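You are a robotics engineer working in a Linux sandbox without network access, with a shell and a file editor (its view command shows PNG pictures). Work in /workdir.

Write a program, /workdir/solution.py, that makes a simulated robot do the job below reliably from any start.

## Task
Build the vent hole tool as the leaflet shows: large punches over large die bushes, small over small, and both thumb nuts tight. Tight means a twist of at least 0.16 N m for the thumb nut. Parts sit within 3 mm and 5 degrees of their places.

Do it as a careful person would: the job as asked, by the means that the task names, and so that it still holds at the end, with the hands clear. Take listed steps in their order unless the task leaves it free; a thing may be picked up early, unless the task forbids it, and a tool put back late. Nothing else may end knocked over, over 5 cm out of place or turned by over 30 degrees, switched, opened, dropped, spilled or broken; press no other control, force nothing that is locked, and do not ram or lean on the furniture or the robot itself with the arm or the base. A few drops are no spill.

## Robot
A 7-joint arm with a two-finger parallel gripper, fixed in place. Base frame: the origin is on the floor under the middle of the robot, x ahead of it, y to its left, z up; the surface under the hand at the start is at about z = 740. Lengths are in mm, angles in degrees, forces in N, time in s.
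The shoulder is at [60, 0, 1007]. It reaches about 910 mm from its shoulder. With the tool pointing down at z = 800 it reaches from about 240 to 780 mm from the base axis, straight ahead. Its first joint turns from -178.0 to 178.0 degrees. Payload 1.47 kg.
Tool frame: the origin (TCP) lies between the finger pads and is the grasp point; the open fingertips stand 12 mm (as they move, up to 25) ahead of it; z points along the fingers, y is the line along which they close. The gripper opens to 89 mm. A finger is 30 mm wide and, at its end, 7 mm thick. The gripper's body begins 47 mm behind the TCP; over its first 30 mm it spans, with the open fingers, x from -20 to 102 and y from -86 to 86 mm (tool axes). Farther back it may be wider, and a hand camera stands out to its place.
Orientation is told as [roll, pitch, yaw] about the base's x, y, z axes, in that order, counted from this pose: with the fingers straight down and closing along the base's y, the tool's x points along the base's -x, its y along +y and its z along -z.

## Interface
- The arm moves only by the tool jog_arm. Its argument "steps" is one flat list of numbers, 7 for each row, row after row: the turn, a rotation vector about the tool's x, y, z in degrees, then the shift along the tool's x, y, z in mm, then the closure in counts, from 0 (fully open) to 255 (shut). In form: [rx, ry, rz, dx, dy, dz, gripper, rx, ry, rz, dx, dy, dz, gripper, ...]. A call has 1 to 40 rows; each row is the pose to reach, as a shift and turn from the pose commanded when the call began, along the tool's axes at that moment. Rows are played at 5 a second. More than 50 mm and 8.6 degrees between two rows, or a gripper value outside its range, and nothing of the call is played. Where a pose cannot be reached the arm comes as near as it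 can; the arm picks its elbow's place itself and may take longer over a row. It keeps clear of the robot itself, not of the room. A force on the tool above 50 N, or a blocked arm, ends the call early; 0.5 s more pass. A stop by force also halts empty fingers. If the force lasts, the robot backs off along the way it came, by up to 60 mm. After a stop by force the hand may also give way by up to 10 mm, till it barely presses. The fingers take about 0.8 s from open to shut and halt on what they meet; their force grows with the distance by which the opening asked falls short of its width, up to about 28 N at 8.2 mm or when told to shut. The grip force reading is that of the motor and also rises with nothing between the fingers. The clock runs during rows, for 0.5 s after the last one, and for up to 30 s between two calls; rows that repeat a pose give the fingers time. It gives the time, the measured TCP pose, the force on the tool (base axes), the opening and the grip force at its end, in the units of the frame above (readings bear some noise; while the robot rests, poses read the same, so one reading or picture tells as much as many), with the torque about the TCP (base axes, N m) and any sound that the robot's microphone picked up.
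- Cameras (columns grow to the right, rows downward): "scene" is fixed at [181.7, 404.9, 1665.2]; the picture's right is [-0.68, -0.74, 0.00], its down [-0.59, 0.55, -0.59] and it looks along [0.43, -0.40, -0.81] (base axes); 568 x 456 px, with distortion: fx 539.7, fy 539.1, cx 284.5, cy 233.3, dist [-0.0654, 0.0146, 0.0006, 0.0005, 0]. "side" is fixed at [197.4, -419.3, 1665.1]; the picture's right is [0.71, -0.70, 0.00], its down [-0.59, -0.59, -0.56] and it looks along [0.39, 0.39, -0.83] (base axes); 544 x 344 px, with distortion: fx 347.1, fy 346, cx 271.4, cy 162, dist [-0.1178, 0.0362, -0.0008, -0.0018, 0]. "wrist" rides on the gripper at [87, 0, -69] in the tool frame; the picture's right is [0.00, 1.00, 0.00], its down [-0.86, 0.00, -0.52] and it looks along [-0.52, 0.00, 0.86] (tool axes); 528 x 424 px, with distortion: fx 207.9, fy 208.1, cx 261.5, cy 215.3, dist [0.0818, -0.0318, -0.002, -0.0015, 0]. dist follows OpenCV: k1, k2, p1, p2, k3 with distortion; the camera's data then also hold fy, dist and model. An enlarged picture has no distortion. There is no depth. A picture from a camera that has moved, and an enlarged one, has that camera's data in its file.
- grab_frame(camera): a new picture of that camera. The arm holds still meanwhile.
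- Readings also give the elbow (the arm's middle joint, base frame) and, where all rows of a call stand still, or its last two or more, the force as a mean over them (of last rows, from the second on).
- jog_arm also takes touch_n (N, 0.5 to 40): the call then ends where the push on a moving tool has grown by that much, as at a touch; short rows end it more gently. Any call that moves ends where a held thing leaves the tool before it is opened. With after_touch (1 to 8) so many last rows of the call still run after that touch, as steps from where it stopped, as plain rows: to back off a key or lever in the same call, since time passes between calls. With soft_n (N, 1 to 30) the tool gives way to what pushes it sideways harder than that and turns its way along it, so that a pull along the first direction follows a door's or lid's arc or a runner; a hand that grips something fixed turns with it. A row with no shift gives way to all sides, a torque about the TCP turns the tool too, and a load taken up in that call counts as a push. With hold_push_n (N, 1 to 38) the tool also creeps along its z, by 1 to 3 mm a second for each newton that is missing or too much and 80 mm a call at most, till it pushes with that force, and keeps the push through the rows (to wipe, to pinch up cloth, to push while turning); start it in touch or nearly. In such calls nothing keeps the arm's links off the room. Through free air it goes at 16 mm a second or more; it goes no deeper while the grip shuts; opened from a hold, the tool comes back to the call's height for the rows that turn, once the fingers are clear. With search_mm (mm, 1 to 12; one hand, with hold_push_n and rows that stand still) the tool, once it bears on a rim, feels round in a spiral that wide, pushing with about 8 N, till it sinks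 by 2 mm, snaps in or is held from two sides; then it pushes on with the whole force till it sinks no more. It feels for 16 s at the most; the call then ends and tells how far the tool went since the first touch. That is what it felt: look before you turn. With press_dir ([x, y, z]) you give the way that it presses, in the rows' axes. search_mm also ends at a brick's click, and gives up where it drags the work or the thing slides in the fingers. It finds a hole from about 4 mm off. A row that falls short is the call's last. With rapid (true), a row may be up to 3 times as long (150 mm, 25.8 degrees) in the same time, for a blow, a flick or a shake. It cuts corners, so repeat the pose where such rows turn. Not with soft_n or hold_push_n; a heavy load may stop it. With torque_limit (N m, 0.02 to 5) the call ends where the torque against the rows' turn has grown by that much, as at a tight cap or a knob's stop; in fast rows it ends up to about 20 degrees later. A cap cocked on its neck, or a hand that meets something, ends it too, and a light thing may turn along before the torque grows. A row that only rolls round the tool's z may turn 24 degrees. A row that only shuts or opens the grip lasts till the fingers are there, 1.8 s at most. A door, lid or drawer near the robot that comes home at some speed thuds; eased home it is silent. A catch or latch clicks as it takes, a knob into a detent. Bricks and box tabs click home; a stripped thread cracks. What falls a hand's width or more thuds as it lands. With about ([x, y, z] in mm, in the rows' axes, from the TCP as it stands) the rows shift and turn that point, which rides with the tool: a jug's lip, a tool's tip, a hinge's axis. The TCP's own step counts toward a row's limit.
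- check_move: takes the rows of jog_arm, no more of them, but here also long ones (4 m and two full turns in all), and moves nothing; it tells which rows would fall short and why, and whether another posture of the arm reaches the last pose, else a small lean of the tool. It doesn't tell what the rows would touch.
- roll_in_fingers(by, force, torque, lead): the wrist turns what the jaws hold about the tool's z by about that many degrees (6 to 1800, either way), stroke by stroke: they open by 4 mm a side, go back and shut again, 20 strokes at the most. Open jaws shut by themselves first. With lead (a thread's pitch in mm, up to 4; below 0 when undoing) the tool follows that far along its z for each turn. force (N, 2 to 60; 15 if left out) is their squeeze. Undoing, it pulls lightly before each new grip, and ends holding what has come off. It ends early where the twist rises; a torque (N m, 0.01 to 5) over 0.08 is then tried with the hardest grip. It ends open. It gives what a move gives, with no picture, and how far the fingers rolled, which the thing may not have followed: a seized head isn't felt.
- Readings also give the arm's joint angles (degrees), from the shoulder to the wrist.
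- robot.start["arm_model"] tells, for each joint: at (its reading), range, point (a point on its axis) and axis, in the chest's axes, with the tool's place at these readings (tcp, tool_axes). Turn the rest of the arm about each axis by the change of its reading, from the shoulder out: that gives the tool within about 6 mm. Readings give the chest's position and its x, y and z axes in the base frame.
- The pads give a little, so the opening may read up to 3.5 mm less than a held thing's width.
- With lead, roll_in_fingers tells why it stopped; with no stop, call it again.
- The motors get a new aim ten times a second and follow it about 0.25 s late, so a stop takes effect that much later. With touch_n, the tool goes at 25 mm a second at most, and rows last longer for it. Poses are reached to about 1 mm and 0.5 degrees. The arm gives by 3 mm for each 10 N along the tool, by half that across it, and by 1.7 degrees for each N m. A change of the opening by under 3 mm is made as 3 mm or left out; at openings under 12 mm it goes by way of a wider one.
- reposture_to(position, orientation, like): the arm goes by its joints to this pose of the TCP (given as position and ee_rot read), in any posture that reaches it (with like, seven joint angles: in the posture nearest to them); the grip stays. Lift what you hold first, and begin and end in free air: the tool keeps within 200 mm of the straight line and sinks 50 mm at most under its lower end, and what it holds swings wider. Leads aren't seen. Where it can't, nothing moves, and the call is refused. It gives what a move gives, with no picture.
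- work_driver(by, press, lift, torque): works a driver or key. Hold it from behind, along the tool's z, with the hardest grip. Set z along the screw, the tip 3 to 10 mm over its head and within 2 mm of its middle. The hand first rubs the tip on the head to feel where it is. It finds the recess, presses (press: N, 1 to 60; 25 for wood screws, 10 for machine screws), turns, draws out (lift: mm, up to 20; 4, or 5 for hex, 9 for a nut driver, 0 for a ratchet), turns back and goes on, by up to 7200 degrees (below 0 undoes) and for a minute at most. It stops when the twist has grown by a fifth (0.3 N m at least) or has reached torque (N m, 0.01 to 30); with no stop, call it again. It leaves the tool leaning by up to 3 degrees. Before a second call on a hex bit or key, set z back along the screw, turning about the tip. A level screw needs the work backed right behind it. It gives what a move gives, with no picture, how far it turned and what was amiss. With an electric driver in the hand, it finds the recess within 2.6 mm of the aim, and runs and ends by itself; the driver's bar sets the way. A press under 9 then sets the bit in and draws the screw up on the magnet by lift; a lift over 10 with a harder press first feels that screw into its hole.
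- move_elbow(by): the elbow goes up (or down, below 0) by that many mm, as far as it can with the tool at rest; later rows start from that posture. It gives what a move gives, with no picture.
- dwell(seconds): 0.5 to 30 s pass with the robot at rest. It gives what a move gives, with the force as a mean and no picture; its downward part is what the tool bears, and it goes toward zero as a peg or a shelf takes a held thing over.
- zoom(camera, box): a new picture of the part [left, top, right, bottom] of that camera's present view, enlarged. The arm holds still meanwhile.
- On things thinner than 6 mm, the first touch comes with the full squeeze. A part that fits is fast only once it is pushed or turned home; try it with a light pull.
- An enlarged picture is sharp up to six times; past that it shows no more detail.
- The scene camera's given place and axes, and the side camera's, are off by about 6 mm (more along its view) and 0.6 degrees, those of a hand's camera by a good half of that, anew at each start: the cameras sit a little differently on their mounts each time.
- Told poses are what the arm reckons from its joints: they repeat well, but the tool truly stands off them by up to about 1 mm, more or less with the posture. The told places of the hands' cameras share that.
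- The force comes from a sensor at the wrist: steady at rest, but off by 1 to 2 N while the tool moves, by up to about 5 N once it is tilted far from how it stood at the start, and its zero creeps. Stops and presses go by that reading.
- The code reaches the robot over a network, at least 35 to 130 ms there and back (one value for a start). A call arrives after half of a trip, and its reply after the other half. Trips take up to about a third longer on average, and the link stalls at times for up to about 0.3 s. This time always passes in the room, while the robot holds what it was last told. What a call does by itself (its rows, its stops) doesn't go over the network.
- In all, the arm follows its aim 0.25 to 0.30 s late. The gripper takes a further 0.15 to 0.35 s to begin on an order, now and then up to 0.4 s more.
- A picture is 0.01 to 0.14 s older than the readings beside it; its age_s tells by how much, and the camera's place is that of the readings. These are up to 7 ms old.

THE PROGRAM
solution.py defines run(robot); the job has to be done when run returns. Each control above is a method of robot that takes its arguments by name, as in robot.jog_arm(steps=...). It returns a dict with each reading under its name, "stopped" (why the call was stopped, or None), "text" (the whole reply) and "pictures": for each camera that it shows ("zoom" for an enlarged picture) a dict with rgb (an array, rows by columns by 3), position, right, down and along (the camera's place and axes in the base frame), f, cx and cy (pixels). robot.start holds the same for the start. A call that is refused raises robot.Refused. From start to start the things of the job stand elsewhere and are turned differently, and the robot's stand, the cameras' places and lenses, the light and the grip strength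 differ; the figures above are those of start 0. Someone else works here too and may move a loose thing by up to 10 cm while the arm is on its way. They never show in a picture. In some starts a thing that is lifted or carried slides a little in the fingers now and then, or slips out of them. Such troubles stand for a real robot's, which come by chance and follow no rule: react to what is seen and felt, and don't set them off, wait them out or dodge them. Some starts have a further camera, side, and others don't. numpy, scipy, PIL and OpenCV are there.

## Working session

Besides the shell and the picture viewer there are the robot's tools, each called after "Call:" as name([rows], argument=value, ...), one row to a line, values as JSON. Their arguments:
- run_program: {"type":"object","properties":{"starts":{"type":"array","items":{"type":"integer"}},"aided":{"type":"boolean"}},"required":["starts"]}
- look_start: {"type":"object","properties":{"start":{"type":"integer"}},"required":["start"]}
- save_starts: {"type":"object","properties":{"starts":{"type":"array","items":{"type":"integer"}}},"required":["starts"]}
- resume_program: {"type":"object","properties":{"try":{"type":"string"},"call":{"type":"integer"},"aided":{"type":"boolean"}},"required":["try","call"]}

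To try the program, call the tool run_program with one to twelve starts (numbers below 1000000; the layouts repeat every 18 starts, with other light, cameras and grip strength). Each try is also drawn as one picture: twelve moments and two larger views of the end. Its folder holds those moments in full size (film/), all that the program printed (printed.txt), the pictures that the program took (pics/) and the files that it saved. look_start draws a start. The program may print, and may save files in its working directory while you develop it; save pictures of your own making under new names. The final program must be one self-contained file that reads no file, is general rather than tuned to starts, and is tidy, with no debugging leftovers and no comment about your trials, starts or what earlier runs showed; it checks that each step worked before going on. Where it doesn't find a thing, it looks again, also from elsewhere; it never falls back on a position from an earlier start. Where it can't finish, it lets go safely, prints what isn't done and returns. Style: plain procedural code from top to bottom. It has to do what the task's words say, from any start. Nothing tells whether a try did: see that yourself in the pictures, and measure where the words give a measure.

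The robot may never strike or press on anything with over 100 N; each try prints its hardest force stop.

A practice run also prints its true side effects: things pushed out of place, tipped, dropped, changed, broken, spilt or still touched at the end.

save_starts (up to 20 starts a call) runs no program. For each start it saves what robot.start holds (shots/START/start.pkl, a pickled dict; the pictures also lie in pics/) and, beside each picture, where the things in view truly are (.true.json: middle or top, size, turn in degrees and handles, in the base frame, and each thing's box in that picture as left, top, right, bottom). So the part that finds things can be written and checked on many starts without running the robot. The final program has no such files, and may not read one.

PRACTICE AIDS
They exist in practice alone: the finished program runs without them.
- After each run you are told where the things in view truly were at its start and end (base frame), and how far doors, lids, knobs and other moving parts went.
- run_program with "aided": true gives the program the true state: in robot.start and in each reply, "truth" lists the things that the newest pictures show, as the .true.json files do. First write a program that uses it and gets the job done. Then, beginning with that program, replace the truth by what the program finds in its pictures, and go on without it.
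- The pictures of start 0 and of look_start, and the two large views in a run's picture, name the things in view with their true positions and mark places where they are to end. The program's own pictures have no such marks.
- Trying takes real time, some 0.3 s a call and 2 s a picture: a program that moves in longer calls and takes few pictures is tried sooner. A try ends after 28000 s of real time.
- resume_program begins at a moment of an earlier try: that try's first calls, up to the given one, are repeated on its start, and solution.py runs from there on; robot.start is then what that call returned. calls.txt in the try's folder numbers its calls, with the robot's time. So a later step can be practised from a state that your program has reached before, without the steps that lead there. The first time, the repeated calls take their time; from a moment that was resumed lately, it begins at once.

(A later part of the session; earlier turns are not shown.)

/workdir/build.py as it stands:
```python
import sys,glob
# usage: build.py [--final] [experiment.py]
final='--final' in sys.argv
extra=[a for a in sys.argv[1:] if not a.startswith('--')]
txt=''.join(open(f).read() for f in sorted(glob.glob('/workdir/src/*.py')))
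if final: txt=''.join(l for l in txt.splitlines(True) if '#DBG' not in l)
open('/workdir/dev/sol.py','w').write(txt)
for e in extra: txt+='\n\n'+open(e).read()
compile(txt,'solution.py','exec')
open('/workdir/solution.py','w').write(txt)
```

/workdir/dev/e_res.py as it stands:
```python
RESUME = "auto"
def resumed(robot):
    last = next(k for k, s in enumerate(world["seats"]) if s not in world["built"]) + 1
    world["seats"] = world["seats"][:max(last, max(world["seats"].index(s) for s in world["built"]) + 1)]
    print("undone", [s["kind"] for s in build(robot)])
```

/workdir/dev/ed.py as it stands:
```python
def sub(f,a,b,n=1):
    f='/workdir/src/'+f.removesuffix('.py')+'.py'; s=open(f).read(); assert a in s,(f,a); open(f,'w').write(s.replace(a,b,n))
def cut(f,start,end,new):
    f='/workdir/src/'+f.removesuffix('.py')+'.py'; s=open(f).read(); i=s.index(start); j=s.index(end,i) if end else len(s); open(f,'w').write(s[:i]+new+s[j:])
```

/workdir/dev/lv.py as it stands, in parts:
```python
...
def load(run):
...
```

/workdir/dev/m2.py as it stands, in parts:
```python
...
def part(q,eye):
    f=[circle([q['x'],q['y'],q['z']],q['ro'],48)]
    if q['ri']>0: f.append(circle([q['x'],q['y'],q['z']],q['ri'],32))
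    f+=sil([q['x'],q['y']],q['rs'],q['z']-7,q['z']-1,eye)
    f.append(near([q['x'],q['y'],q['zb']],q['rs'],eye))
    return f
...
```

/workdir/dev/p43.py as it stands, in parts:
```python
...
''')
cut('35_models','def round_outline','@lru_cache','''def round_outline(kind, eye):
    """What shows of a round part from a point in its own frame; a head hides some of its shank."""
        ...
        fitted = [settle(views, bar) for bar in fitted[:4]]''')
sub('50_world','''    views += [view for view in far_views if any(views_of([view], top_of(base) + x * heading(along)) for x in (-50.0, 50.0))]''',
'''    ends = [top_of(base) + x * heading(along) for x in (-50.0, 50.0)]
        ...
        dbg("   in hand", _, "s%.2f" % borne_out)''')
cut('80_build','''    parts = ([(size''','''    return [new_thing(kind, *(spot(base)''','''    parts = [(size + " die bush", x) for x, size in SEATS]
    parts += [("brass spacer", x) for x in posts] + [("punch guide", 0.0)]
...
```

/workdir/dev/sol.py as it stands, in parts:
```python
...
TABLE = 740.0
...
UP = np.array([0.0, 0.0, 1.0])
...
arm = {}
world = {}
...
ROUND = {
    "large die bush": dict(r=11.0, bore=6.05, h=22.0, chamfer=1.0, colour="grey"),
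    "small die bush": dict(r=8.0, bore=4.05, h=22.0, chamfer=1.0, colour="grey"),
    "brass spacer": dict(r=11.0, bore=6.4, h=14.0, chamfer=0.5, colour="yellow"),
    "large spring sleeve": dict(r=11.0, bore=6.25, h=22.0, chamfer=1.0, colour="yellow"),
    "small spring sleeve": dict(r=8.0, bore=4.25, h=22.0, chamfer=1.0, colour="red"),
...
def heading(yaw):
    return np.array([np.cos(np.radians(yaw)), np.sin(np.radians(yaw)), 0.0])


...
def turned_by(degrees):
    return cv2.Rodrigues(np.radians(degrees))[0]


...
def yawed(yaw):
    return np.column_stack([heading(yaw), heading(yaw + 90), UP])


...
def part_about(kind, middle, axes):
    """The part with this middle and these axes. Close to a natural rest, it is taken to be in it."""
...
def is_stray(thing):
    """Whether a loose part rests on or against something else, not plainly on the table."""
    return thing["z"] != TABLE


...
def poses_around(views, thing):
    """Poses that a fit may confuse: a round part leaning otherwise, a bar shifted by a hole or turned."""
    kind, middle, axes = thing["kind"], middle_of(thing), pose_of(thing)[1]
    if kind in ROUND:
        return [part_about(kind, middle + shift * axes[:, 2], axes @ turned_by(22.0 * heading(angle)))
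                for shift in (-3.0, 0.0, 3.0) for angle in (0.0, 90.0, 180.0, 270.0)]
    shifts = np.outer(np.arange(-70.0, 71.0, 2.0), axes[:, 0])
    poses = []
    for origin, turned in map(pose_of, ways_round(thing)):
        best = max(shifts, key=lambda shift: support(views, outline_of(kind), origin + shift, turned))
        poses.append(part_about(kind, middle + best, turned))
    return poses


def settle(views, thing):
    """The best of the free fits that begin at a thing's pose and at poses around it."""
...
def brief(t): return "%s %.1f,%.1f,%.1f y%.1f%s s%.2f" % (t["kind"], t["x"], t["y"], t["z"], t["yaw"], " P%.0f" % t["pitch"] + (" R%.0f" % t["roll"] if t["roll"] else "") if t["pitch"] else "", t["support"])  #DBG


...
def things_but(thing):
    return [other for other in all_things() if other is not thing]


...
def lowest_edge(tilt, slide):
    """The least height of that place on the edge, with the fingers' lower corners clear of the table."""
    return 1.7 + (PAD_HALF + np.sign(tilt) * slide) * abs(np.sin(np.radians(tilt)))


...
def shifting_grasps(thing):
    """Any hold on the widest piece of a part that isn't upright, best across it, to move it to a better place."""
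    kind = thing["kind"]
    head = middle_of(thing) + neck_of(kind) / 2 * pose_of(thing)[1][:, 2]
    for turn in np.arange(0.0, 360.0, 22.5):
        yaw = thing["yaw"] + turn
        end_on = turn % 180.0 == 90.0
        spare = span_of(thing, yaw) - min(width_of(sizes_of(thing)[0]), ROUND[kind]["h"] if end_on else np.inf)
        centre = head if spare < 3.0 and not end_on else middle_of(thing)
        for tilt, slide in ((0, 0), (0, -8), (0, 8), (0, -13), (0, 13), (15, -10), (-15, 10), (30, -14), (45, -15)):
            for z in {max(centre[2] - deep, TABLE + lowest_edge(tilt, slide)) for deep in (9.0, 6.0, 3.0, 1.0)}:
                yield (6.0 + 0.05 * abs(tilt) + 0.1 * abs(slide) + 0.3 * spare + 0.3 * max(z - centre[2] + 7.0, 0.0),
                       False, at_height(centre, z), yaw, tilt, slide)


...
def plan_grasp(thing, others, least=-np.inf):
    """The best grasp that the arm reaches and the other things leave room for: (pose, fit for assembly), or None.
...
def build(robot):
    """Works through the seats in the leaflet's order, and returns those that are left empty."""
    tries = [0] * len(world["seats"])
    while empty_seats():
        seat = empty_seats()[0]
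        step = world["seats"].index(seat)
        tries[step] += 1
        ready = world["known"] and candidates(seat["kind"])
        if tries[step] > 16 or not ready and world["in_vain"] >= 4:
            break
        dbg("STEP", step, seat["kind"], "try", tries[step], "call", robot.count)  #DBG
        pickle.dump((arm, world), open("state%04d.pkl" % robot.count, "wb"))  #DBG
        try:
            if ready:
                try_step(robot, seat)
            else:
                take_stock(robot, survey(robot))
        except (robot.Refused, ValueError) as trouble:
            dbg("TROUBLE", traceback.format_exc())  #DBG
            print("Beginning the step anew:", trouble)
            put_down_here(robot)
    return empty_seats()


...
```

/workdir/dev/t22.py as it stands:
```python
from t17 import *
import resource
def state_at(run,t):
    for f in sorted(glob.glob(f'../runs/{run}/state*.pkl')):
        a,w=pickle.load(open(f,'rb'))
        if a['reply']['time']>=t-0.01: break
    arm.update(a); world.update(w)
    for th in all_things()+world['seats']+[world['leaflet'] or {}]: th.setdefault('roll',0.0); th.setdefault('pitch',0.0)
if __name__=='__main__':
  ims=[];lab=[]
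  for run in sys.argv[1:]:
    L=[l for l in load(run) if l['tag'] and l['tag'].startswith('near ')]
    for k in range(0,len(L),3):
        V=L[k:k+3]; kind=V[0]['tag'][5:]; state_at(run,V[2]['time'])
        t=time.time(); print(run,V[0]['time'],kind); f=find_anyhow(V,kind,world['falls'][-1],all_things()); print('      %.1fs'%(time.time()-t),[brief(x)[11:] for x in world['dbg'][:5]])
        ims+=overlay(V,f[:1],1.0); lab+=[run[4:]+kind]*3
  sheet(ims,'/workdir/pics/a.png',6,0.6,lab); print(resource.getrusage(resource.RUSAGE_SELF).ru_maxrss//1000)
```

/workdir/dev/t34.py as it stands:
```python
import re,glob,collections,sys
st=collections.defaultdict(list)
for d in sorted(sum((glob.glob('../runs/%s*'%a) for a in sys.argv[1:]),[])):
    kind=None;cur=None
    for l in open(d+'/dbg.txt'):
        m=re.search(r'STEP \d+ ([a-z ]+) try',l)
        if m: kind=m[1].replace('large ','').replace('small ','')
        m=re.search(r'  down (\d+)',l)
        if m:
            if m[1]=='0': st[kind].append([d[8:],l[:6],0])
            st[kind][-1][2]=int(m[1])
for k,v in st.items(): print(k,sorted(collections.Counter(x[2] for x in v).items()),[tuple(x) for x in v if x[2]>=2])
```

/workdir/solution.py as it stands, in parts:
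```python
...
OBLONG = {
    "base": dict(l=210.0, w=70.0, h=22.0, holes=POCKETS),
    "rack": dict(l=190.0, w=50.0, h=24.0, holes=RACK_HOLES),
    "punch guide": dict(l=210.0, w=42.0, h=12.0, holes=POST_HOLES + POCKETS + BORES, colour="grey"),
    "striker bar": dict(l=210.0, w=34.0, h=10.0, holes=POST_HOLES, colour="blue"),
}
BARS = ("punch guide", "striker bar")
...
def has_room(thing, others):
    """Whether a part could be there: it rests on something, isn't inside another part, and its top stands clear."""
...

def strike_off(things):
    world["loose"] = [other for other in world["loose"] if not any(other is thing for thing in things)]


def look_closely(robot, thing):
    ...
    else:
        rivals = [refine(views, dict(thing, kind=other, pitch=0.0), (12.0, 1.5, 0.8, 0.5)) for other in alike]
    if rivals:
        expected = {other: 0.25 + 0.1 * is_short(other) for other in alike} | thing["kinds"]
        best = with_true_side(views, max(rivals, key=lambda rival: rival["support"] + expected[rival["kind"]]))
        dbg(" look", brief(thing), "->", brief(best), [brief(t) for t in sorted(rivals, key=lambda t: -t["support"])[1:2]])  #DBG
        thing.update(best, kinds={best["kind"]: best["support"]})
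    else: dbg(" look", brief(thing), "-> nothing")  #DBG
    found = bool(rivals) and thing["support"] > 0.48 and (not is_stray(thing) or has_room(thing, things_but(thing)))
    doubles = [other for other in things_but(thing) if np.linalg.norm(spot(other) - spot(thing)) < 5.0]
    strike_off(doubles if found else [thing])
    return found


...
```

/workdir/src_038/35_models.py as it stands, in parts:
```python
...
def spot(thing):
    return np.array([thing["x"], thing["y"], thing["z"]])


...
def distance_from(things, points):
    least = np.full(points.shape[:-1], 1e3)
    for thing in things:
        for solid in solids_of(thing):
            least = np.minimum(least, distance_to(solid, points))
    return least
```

View /workdir/pics/a.png

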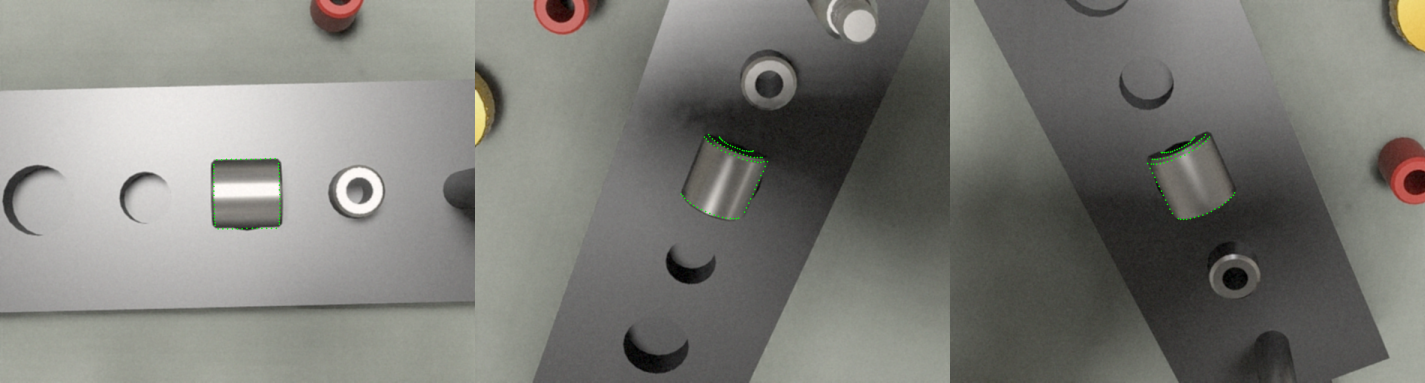

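```bash
cd /workdir/dev; cat > p.py <<'E'
from ed import *
sub('35_models','''    """Poses that a fit may confuse: a round part leaning otherwise, a bar shifted by a hole or turned."""''',
'''    """Poses that a fit may confuse: a round part leaning or lying otherwise, a bar shifted by a hole or turned."""''')
sub('35_models','''        return [part_about(kind, middle + shift * axes[:, 2], axes @ turned_by(22.0 * heading(angle)))
                for shift in (-3.0, 0.0, 3.0) for angle in (0.0, 90.0, 180.0, 270.0)]
''','''        crosswise = [part_about(kind, middle + rise * UP, yawed(90.0) @ axes) for rise in (-3.0, 0.0, 3.0)]
        return crosswise + [part_about(kind, middle + shift * axes[:, 2], axes @ turned_by(22.0 * heading(angle)))
                            for shift in (-3.0, 0.0, 3.0) for angle in (0.0, 90.0, 180.0, 270.0)]
''')
sub('70_pick','''        for tilt, slide in ((0, 0), (0, -8), (0, 8), (0, -13), (0, 13), (15, -10), (-15, 10), (30, -14), (45, -15)):
            for z in {max(centre[2] - deep, TABLE + lowest_edge(tilt, slide)) for deep in (9.0, 6.0, 3.0, 1.0)}:
''','''        depths = (9.0, 6.0, 3.0, 1.0) + (-2.0, -4.0, -6.0) * (end_on and ROUND[kind]["r"] > 10.0)
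        for tilt, slide in ((0, 0), (0, -8), (0, 8), (0, -13), (0, 13), (15, -10), (-15, 10), (30, -14), (45, -15)):
            for z in {max(centre[2] - deep, TABLE + lowest_edge(tilt, slide)) for deep in depths}:
''')
E
python3 p.py; cd ..; python3 build.py dev/wrap.py dev/e_res.py; cd dev; cat > t43.py <<'E'
from t22 import *
run='039_start106'
state_at(run,279)
L=load(run)
for t0,t1 in ((270,280),(290,306),(425,442)):
  V=[l for l in L if t0<l['time']<t1]
  th=[t for t in world['loose'] if is_stray(t)][0]
  t=time.time()
  f=settle(V,th); print(brief(th),'->',brief(f),time.time()-t)
  g=plan_grasp(f,things_but(th)); print(g, g and arm['why'])
  b=world['base']
  extra=dict(world['seats'][2]); g=plan_grasp(f,things_but(th)+[extra]); print(g, g and arm['why'])
E
python3 t43.py; ls ../runs/039_start106/*.pkl | head -8
```

```text
large die bush 611.5,-16.5,755.2 y178.5 P90 s0.56 -> large die bush 610.3,-16.4,748.9 y-90.5 P90 s0.67 2.2848052978515625
../runs/039_start106/log.pkl
../runs/039_start106/state0069.pkl
../runs/039_start106/state0087.pkl
../runs/039_start106/state0100.pkl
../runs/039_start106/state0151.pkl
../runs/039_start106/state0168.pkl
../runs/039_start106/state0245.pkl
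../runs/039_start106/state0257.pklTraceback (most recent call last):
  File "/workdir/dev/t43.py", line 10, in <module>
    g=plan_grasp(f,things_but(th)); print(g, g and arm['why'])
  File "/workdir/dev/sol.py", line 1574, in plan_grasp
    for cost, final, point, yaw, tilt, slide in sorted(grasps_of(thing), key=lambda option: option[0]):
                                                       ~~~~~~~~~^^^^^^^
  File "/workdir/dev/sol.py", line 1545, in grasps_of
    return [*plain, *(righting_grasps(thing) if toppled else ())]
           ^^^^^^^^^^^^^^^^^^^^^^^^^^^^^^^^^^^^^^^^^^^^^^^^^^^^^^
  File "/workdir/dev/sol.py", line 1533, in shifting_grasps
    depths = (9.0, 6.0, 3.0, 1.0) + (-2.0, -4.0, -6.0) * (end_on and ROUND[kind]["r"] > 10.0)
                                    ~~~~~~~~~~~~~~~~~~~^~~~~~~~~~~~~~~~~~~~~~~~~~~~~~~~~~~~~~
TypeError: can't multiply sequence by non-int of type 'numpy.bool'
```

```bash
cd /workdir/dev; cat > p.py <<'E'
from ed import *
sub('70_pick','''(9.0, 6.0, 3.0, 1.0) + (-2.0, -4.0, -6.0) * (end_on and ROUND[kind]["r"] > 10.0)''','''(9.0, 6.0, 3.0, 1.0) + ((-2.0, -4.0, -6.0) if end_on and ROUND[kind]["r"] > 10.0 else ())''')
E
python3 p.py; cd ..; python3 build.py dev/wrap.py dev/e_res.py; cd dev; python3 t43.py; grep -n ") \* (\|\] \* (" sol.py | head -30
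```

```text
large die bush 611.5,-16.5,755.2 y178.5 P90 s0.56 -> large die bush 610.3,-16.4,748.9 y-90.5 P90 s0.67 2.4004008769989014
((array([609.91, -16.43, 794.57]), np.float64(-0.5052251805897612), 30), False) room 2.6 cost 12.8 turn 1 tilt 30 slide -14 z 25.9 False
((array([609.91, -16.43, 794.57]), np.float64(-0.5052251805897612), 30), False) room 2.5 cost 12.8 turn 1 tilt 30 slide -14 z 25.9 False
large die bush 611.5,-16.5,755.2 y178.5 P90 s0.56 -> large die bush 610.4,-16.3,748.8 y-90.5 P90 s0.68 2.29982328414917
((array([610.07, -16.27, 794.44]), np.float64(-0.527680449542899), 30), False) room 2.5 cost 12.8 turn 1 tilt 30 slide -14 z 25.8 False
((array([610.07, -16.27, 794.44]), np.float64(-0.527680449542899), 30), False) room 2.4 cost 12.8 turn 1 tilt 30 slide -14 z 25.8 False
large die bush 611.5,-16.5,755.2 y178.5 P90 s0.56 -> large die bush 610.0,-16.4,749.0 y-90.2 P90 s0.66 2.4486734867095947
((array([609.67, -16.4 , 794.62]), np.float64(-0.21945452182976055), 30), False) room 2.6 cost 12.8 turn 1 tilt 30 slide -14 z 26.0 False
((array([609.67, -16.4 , 794.62]), np.float64(-0.21945452182976055), 30), False) room 2.6 cost 12.8 turn 1 tilt 30 slide -14 z 26.0 False
376:    return seen * (field[..., 0] * (a * a - b * b) + field[..., 1] * 2 * a * b), seen
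402:    merit = np.minimum(middle, 0.2) * ((middle >= left) & (middle >= right)) * np.exp(-(offsets / reach) ** 2)
432:            pairs.append((view, points[keep], edge[keep], normal[keep] * (weight[keep] / scale ** 0.5)[:, None]))
589:        crossing = points + (eye - points) * ((neck - points[:, 2]) / (eye[2] - points[:, 2]))[:, None]
743:    names = ["x", "y"] + ["yaw"] * (thing["kind"] not in ROUND) + ["z"] * calibrate
767:    signs = ([1, 1, 1], [-1, -1, 1]) + ([1, -1, -1], [-1, 1, -1]) * (bar["kind"] == "punch guide")
883:        y, z = OBLONG[thing["kind"]]["w"] / 2 - 4.5, OBLONG[thing["kind"]]["h"] * (axes[2, 2] > 0)
1156:        rims = joined([ring(x, r, OBLONG[kind]["h"] * (axes[2, 2] > 0)) for x, r, _ in POCKETS])
1647:        axis = axis * [1.0, 0.0, 1.0] * (1.0 if neck_of(kind) or axis[2] < 0 else -1.0)
1952:    for attempt, angle in enumerate([None, None] + [0.0, 180.0, 90.0, 270.0] * (aside > 0)):
1954:            shift = aside * heading(yaw + angle) * (0.6 if held_pose()[0][2] < entry - 3.0 else 1.0)
```

```bash
cd /workdir/dev; cat > p.py <<'E'
from ed import *
sub('80_build','except (robot.Refused, ValueError) as trouble:','except (robot.Refused, ValueError, LookupError, cv2.error) as trouble:')
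E
python3 p.py; cd ..; python3 build.py dev/wrap.py dev/e_res.py; echo "/workdir/runs/039_start106/state0151.pkl" > dev/resume.txt; grep -l TROUBLE runs/03[459]_*/dbg.txt
```

```text
(no output)
```

Call:
resume_program(try="039_start106", call=151)

```text
start 106: the program ran to its end; ended at 394 s after 60 calls; force stops 0; side effects: none; picture: runs/040_start106/film.png
truly, at the start (base frame, mm): large die bush middle [758.0, 79.0, 751.0], turned 161.0 degrees; large spring sleeve middle [455.0, -464.0, 751.0], turned 11.0 degrees; large punch middle [795.0, -79.0, 760.0], turned -16.0 degrees; small die bush middle [728.0, 157.0, 751.0], turned 127.0 degrees; small spring sleeve middle [539.0, -213.0, 751.0], turned -140.0 degrees; small punch middle [544.0, 89.0, 760.0], turned 89.0 degrees; large die bush middle [489.0, 364.0, 751.0], turned -35.0 degrees; large spring sleeve middle [615.0, -214.0, 751.0], turned -168.0 degrees; large punch middle [645.0, -287.0, 760.0], turned -162.0 degrees; small die bush middle [694.0, 81.0, 751.0], turned -169.0 degrees; small spring sleeve middle [674.0, -47.0, 751.0], turned 116.0 degrees; small punch middle [431.0, -115.0, 760.0], turned 28.0 degrees; punch guide middle [662.0, 269.0, 746.0], turned -86.0 degrees; striker bar middle [805.0, 332.0, 745.0], turned 49.0 degrees; brass spacer middle [572.0, 278.0, 747.0], turned 133.0 degrees; buffer ring middle [533.0, 161.0, 744.0], turned 72.0 degrees
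truly, at the end (base frame, mm): large die bush middle [758.0, 79.0, 751.0], turned 161.0 degrees; large spring sleeve middle [455.0, -464.0, 751.0], turned 11.0 degrees; large punch middle [795.0, -79.0, 760.0], turned -16.0 degrees; small die bush middle [728.0, 157.0, 751.0], turned 127.0 degrees; small spring sleeve middle [539.0, -213.0, 751.0], turned -140.0 degrees; small punch middle [544.0, 89.0, 760.0], turned 89.0 degrees; large die bush middle [610.0, -16.0, 761.0], turned 151.0 degrees; large spring sleeve middle [615.0, -214.0, 751.0], turned -168.0 degrees; large punch middle [645.0, -287.0, 760.0], turned -162.0 degrees; small die bush middle [610.0, -50.0, 761.0], turned -91.0 degrees; small spring sleeve middle [674.0, -47.0, 751.0], turned 116.0 degrees; small punch middle [431.0, -115.0, 760.0], turned 28.0 degrees; punch guide middle [662.0, 269.0, 746.0], turned -86.0 degrees; striker bar middle [805.0, 332.0, 745.0], turned 49.0 degrees; brass spacer middle [572.0, 278.0, 747.0], turned 133.0 degrees; buffer ring middle [533.0, 161.0, 744.0], turned 72.0 degrees
/workdir/runs/039_start106/state0151.pkl 0.20000000000004547
undone []
mem 136 built 2 surveys 2 t 393.7
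```

```bash
cd /workdir; for r in runs/039_*; do echo "$r inj $(grep -c INJECT $r/dbg.txt) fall $(grep -c FALL $r/dbg.txt) nograsp $(grep -c 'no grasp' $r/dbg.txt) missed $(grep -c 'missed' $r/dbg.txt) slide $(grep -c ' slide [a-z]' $r/dbg.txt) maxtry $(grep STEP $r/dbg.txt | sed 's/.*try \([0-9]*\).*/\1/' | sort -n | tail -1) $(tail -1 $r/printed.txt)"; done; grep -h "STEP.*try [6-9]\|STEP.*try 1[0-9]" runs/039_start{96,97,98,99,100,101,102,103,104,105,107}/dbg.txt
```

```text
runs/039_start100 inj 3 fall 3 nograsp 0 missed 0 slide 0 maxtry 4 mem 317 built 20 surveys 4 t 1166.4
runs/039_start101 inj 5 fall 5 nograsp 1 missed 1 slide 0 maxtry 6 mem 332 built 20 surveys 8 t 1638.9
runs/039_start102 inj 2 fall 4 nograsp 0 missed 0 slide 0 maxtry 7 mem 344 built 20 surveys 5 t 1391.3
runs/039_start103 inj 3 fall 3 nograsp 0 missed 1 slide 0 maxtry 4 mem 337 built 20 surveys 7 t 1408.0
runs/039_start104 inj 3 fall 3 nograsp 0 missed 0 slide 0 maxtry 3 mem 338 built 20 surveys 5 t 1296.6
runs/039_start105 inj 5 fall 7 nograsp 0 missed 0 slide 0 maxtry 5 mem 336 built 20 surveys 8 t 1713.4
runs/039_start106 inj 1 fall 3 nograsp 2 missed 5 slide 2 maxtry 16 mem 340 built 1 surveys 9 t 1869.2
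runs/039_start107 inj 5 fall 5 nograsp 1 missed 0 slide 0 maxtry 6 mem 338 built 20 surveys 8 t 1541.4
runs/039_start96 inj 5 fall 7 nograsp 1 missed 0 slide 0 maxtry 6 mem 342 built 20 surveys 9 t 1761.2
runs/039_start97 inj 5 fall 6 nograsp 0 missed 0 slide 0 maxtry 5 mem 337 built 20 surveys 7 t 1594.5
runs/039_start98 inj 4 fall 4 nograsp 0 missed 0 slide 0 maxtry 5 mem 338 built 20 surveys 7 t 1623.7
runs/039_start99 inj 5 fall 11 nograsp 1 missed 0 slide 0 maxtry 7 mem 336 built 20 surveys 12 t 2010.9
 389.9 STEP 3 large die bush try 6 call 223
1031.2 STEP 13 small punch try 6 call 704
1234.6 STEP 14 large punch try 6 call 852
 305.0 STEP 3 large die bush try 6 call 216
 321.2 STEP 3 large die bush try 7 call 242
1163.4 STEP 12 large punch try 6 call 807
 606.5 STEP 9 small spring sleeve try 6 call 384
 775.4 STEP 10 large spring sleeve try 6 call 504
1162.3 STEP 19 thumb nut try 6 call 686
1190.4 STEP 19 thumb nut try 7 call 704
 891.7 STEP 15 striker bar try 6 call 621
```

```bash
cd /workdir; grep -h -B4 "FALL" runs/039_start99/dbg.txt | grep -v "oblong\|stock" | sed 's/np.float64//g' | cut -c1-170 | head -70; python3 dev/t34.py 039 2>/dev/null | tail -20
```

```text
  88.7  hover [0.08 0.3  0.  ] yaw 0.0 s0.78
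  92.8  taken gap 20.7 force 27.8 err [ 0.54 -0.33  0.42]
  92.8    in hand [-0.2] s0.91
  98.3 INJECT large die bush 5/23 [583.   71.2 904.4]
  98.3  FALL [583.   71.2 904.4]
--
 257.8  hover [ 0.16 -0.04  0.  ] yaw 0.0 s0.73
 261.9  taken gap 21.9 force 27.7 err [ 0.26 -0.05  0.02]
 261.9    in hand [-0.23] s0.80
 263.6    stop: stopped in row 5: the held thing left the tool; the commanded pose is now the measured one [ 0.36 -0.25  0.22] [0.0, -0.1, -0.3] [-3.0, 25.6, -11.9, 111.2
 263.6  FALL [ 584.1 -131.1  809.2]
--
 297.8  hover [-0.02  0.04  0.  ] yaw 0.0 s0.75
 301.8  taken gap 21.6 force 27.9 err [-0.07 -0.21  0.62]
 301.8    in hand [-0.11] s0.80
 305.0    stop: stopped in row 4: the held thing left the tool; the commanded pose is now the measured one [  24.32 -379.27   76.2 ] [0.0, 0.1, 0.4] [-5.2, 18.0, -9.6, 10
 305.0  FALL [ 584.5 -129.6  889.8]
--
 368.2  hover [ 0.07 -0.03  0.  ] yaw 0.0 s0.75
 372.6  taken gap 21.6 force 28.4 err [0.21 0.42 0.32]
 372.6    in hand [0.1] s0.78
 378.7 INJECT brass spacer 5/12 [555.4 118.1 890.8]
 378.7  FALL [555.4 118.1 890.8]
--
 524.2  look brass spacer 459.4,129.8,740.0 y-72.0 P90 s1.00 -> brass spacer 464.4,131.3,740.0 y108.0 P90 s0.70 ['thumb nut 466.9,131.8,740.0 y284.0 P90 s0.55']
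 531.2  grasp room 6.0 cost 0.0 turn -92 tilt 55 slide -16 z 1.7 False
 536.0  taken gap 21.9 force 27.8 err [ 0.44 -0.14  0.47]
 541.6    stop: stopped in row 16: the held thing left the tool; the commanded pose is now the measured one [ 0.11 -0.46  0.25] [2.4, 0.1, -1.2] [4.8, 28.1, -1.1, 109.8, 
 545.4  FALL [458.7  75.1 829.5]
--
 633.4  taken gap 42.0 force 27.8 err [-0.01  0.11 -0.4 ]
 633.4    in hand [0.01] s0.69
 637.6    stop: stopped in row 10: the held thing left the tool; the commanded pose is now the measured one [-21.17 133.48  18.  ] [-0.2, 0.4, -0.2] [28.9, 24.9, 7.1, 94.
 637.6    sound: None , [0.0, 1.0, -0.0001], [-0.0001, 0.0001, 1.0]] | heard: thud | stopped in row 10: the held thing left the tool; the commanded pose is now the measur
 637.6  FALL [539.  333.3 905.1]
--
 700.6  hover [ 0.08 -0.15  0.  ] yaw 0.0 s0.79
 704.9  taken gap 15.1 force 28.0 err [ 0.17 -0.73 -0.21]
 704.9    in hand [0.15] s0.81
 709.5 INJECT small spring sleeve hover [529.2 -38.2 904.7]
 709.5  FALL [529.2 -38.2 904.7]
--
1030.2  taken gap 17.7 force 27.8 err [-0.33 -0.35  0.11]
1030.2    in hand [0.36] s0.69
1035.2    stop: stopped in row 13: the held thing left the tool; the commanded pose is now the measured one [ -80.86 -205.41   73.8 ] [-0.2, -0.5, -0.3] [-14.6, -8.7, 11.
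1035.2    sound: None , 0.0, 0.0], [0.0, 1.0, 0.0], [0.0, 0.0, 1.0]] | heard: thud | stopped in row 13: the held thing left the tool; the commanded pose is now the measur
1035.2  FALL [479.1 -22.  950.3]
--
1081.9  hover [0.01 0.22 0.  ] yaw 0.0 s0.70
1086.0  taken gap 17.7 force 27.8 err [ 0.41  0.01 -0.09]
1086.0    in hand [0.12] s0.57
1090.6 INJECT large punch 2/12 [609.4 187.7 871.5]
1090.6  FALL [609.4 187.7 871.5]
--
1316.1  hover [0.16 0.01 0.  ] yaw 0.3 s0.90
1320.2  taken gap 34.0 force 27.9 err [ 0.1  -0.16 -0.24]
1320.2    in hand [0.03] s0.86
1327.1 INJECT striker bar 11/17 [560.3 199.7 887.3]
1327.1  FALL [560.3 199.7 887.3]
--
1789.9  hover [ 0.74 -0.19  0.  ] yaw 0.0 s0.84
1794.3  taken gap 29.6 force 28.0 err [0.18 0.3  0.35]
1794.3    in hand [-0.02] s0.90
1797.6    stop: stopped in row 5: the held thing left the tool; the commanded pose is now the measured one [ -88.76 -132.96  -44.  ] [0.0, 0.1, -0.1] [32.2, 4.8, -12.2, 1
1797.6  FALL [471.6 150.9 845.2]
```

```bash
cd /workdir/dev; cat > p.py <<'E'
from ed import *
sub('50_world','''    found = bool(rivals) and thing["support"] > 0.48 and (not is_stray(thing) or has_room(thing, things_but(thing)))
''','''    found = bool(rivals) and thing["support"] > 0.48 and could_be_there(thing)
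''')
sub('50_world','''def strike_off(things):''','''def could_be_there(thing):
    """Whether the other things leave room for a part; a hole in one of them can look like a standing part."""
    if is_stray(thing):
        return has_room(thing, things_but(thing))
    holed = [other for other in things_but(thing) if other["kind"] in OBLONG]
    return thing["kind"] in BARS or distance_from(holed, spot(thing) + 2 * UP) > -1.0


def strike_off(things):''')
E
python3 p.py; cd ..; python3 build.py dev/wrap.py; grep -n "def distance_from" -A6 src/35_models.py; cd dev; cat > t44.py <<'E'
from t22 import *
state_at('039_start106',525)
for t in world['loose']: print(brief(t), could_be_there(t))
E
python3 t44.py | grep -v True; cd ..; python3 build.py --final; python3 -m pyflakes solution.py 2>&1 | head; wc solution.py; awk 'length>120' solution.py | wc -l; grep -n -i "dbg\|pickle\|open(\|start [0-9]\|trial\|debug\|import " solution.py; cp -r src src_041; cp solution.py final_041.py
```

```text
306:def distance_from(things, points):
307-    least = np.full(points.shape[:-1], 1e3)
308-    for thing in things:
309-        for solid in solids_of(thing):
310-            least = np.minimum(least, distance_to(solid, points))
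311-    return least
large die bush 664.6,253.5,740.0 y-22.6 s0.91 False
python3.13: No module named pyflakes
  2096  13186 100703 solution.py
0
7:from functools import lru_cache
8:from itertools import product
10:import cv2
11:import numpy as np
12:from scipy.optimize import least_squares
13:from scipy.spatial.transform import Rotation
```

```bash
cd /workdir; python3 - <<'E'
import ast,re,builtins,symtable
s=open('solution.py').read(); t=ast.parse(s)
names=[n.name for n in t.body if isinstance(n,ast.FunctionDef)]
print('unused',[n for n in names if len(re.findall(r'\b'+n+r'\b',s))<2], 'dups',[n for n in set(names) if names.count(n)>1])
g={}; exec(compile(s,'s','exec'),g)
def walk(st):
    for sy in st.get_symbols():
        if sy.is_global() and sy.get_name() not in g and not hasattr(builtins,sy.get_name()): print('undefined',st.get_name(),sy.get_name())
    for c in st.get_children(): walk(c)
walk(symtable.symtable(s,'s','exec'))
for f in t.body:
    if isinstance(f,ast.FunctionDef):
        st={n.id for n in ast.walk(f) if isinstance(n,ast.Name) and isinstance(n.ctx,ast.Store)}|{a.arg for a in f.args.args}
        ld={n.id for n in ast.walk(f) if isinstance(n,ast.Name) and isinstance(n.ctx,ast.Load)}
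        if st-ld-{'_'}: print(f.name,st-ld-{'_'})
print([l for l in s.split('\n') if '#' in l and not l.startswith('# ---')])
E
```

```text
unused ['run'] dups []
undefined top x
undefined top size
undefined top bar
["# Arm and camera. A pose is (point, yaw, tilt): the camera's side of the hand faces along yaw,", '# the fingers lean that way by tilt, and the line along which they close stays level.', "# The share of a thing's outline that pictures have to bear out for it to be found beyond doubt.", '# What is known of the arm (its last reply, its aim, what it holds) and of the things on the table.', '# Round parts: outer radius, bore radius, height, chamfer and colour. Punches and nuts are a head on a shank;', '# the rubber ring stays round only if the fingers stop at a set opening.', '# Oblong things: length, width, height and holes (place along the length, radius, depth below the top).', '# For each part, above the table: where its foot ends up and where it first meets the work.', '# Then how far above its foot the fingertips take it.']
```

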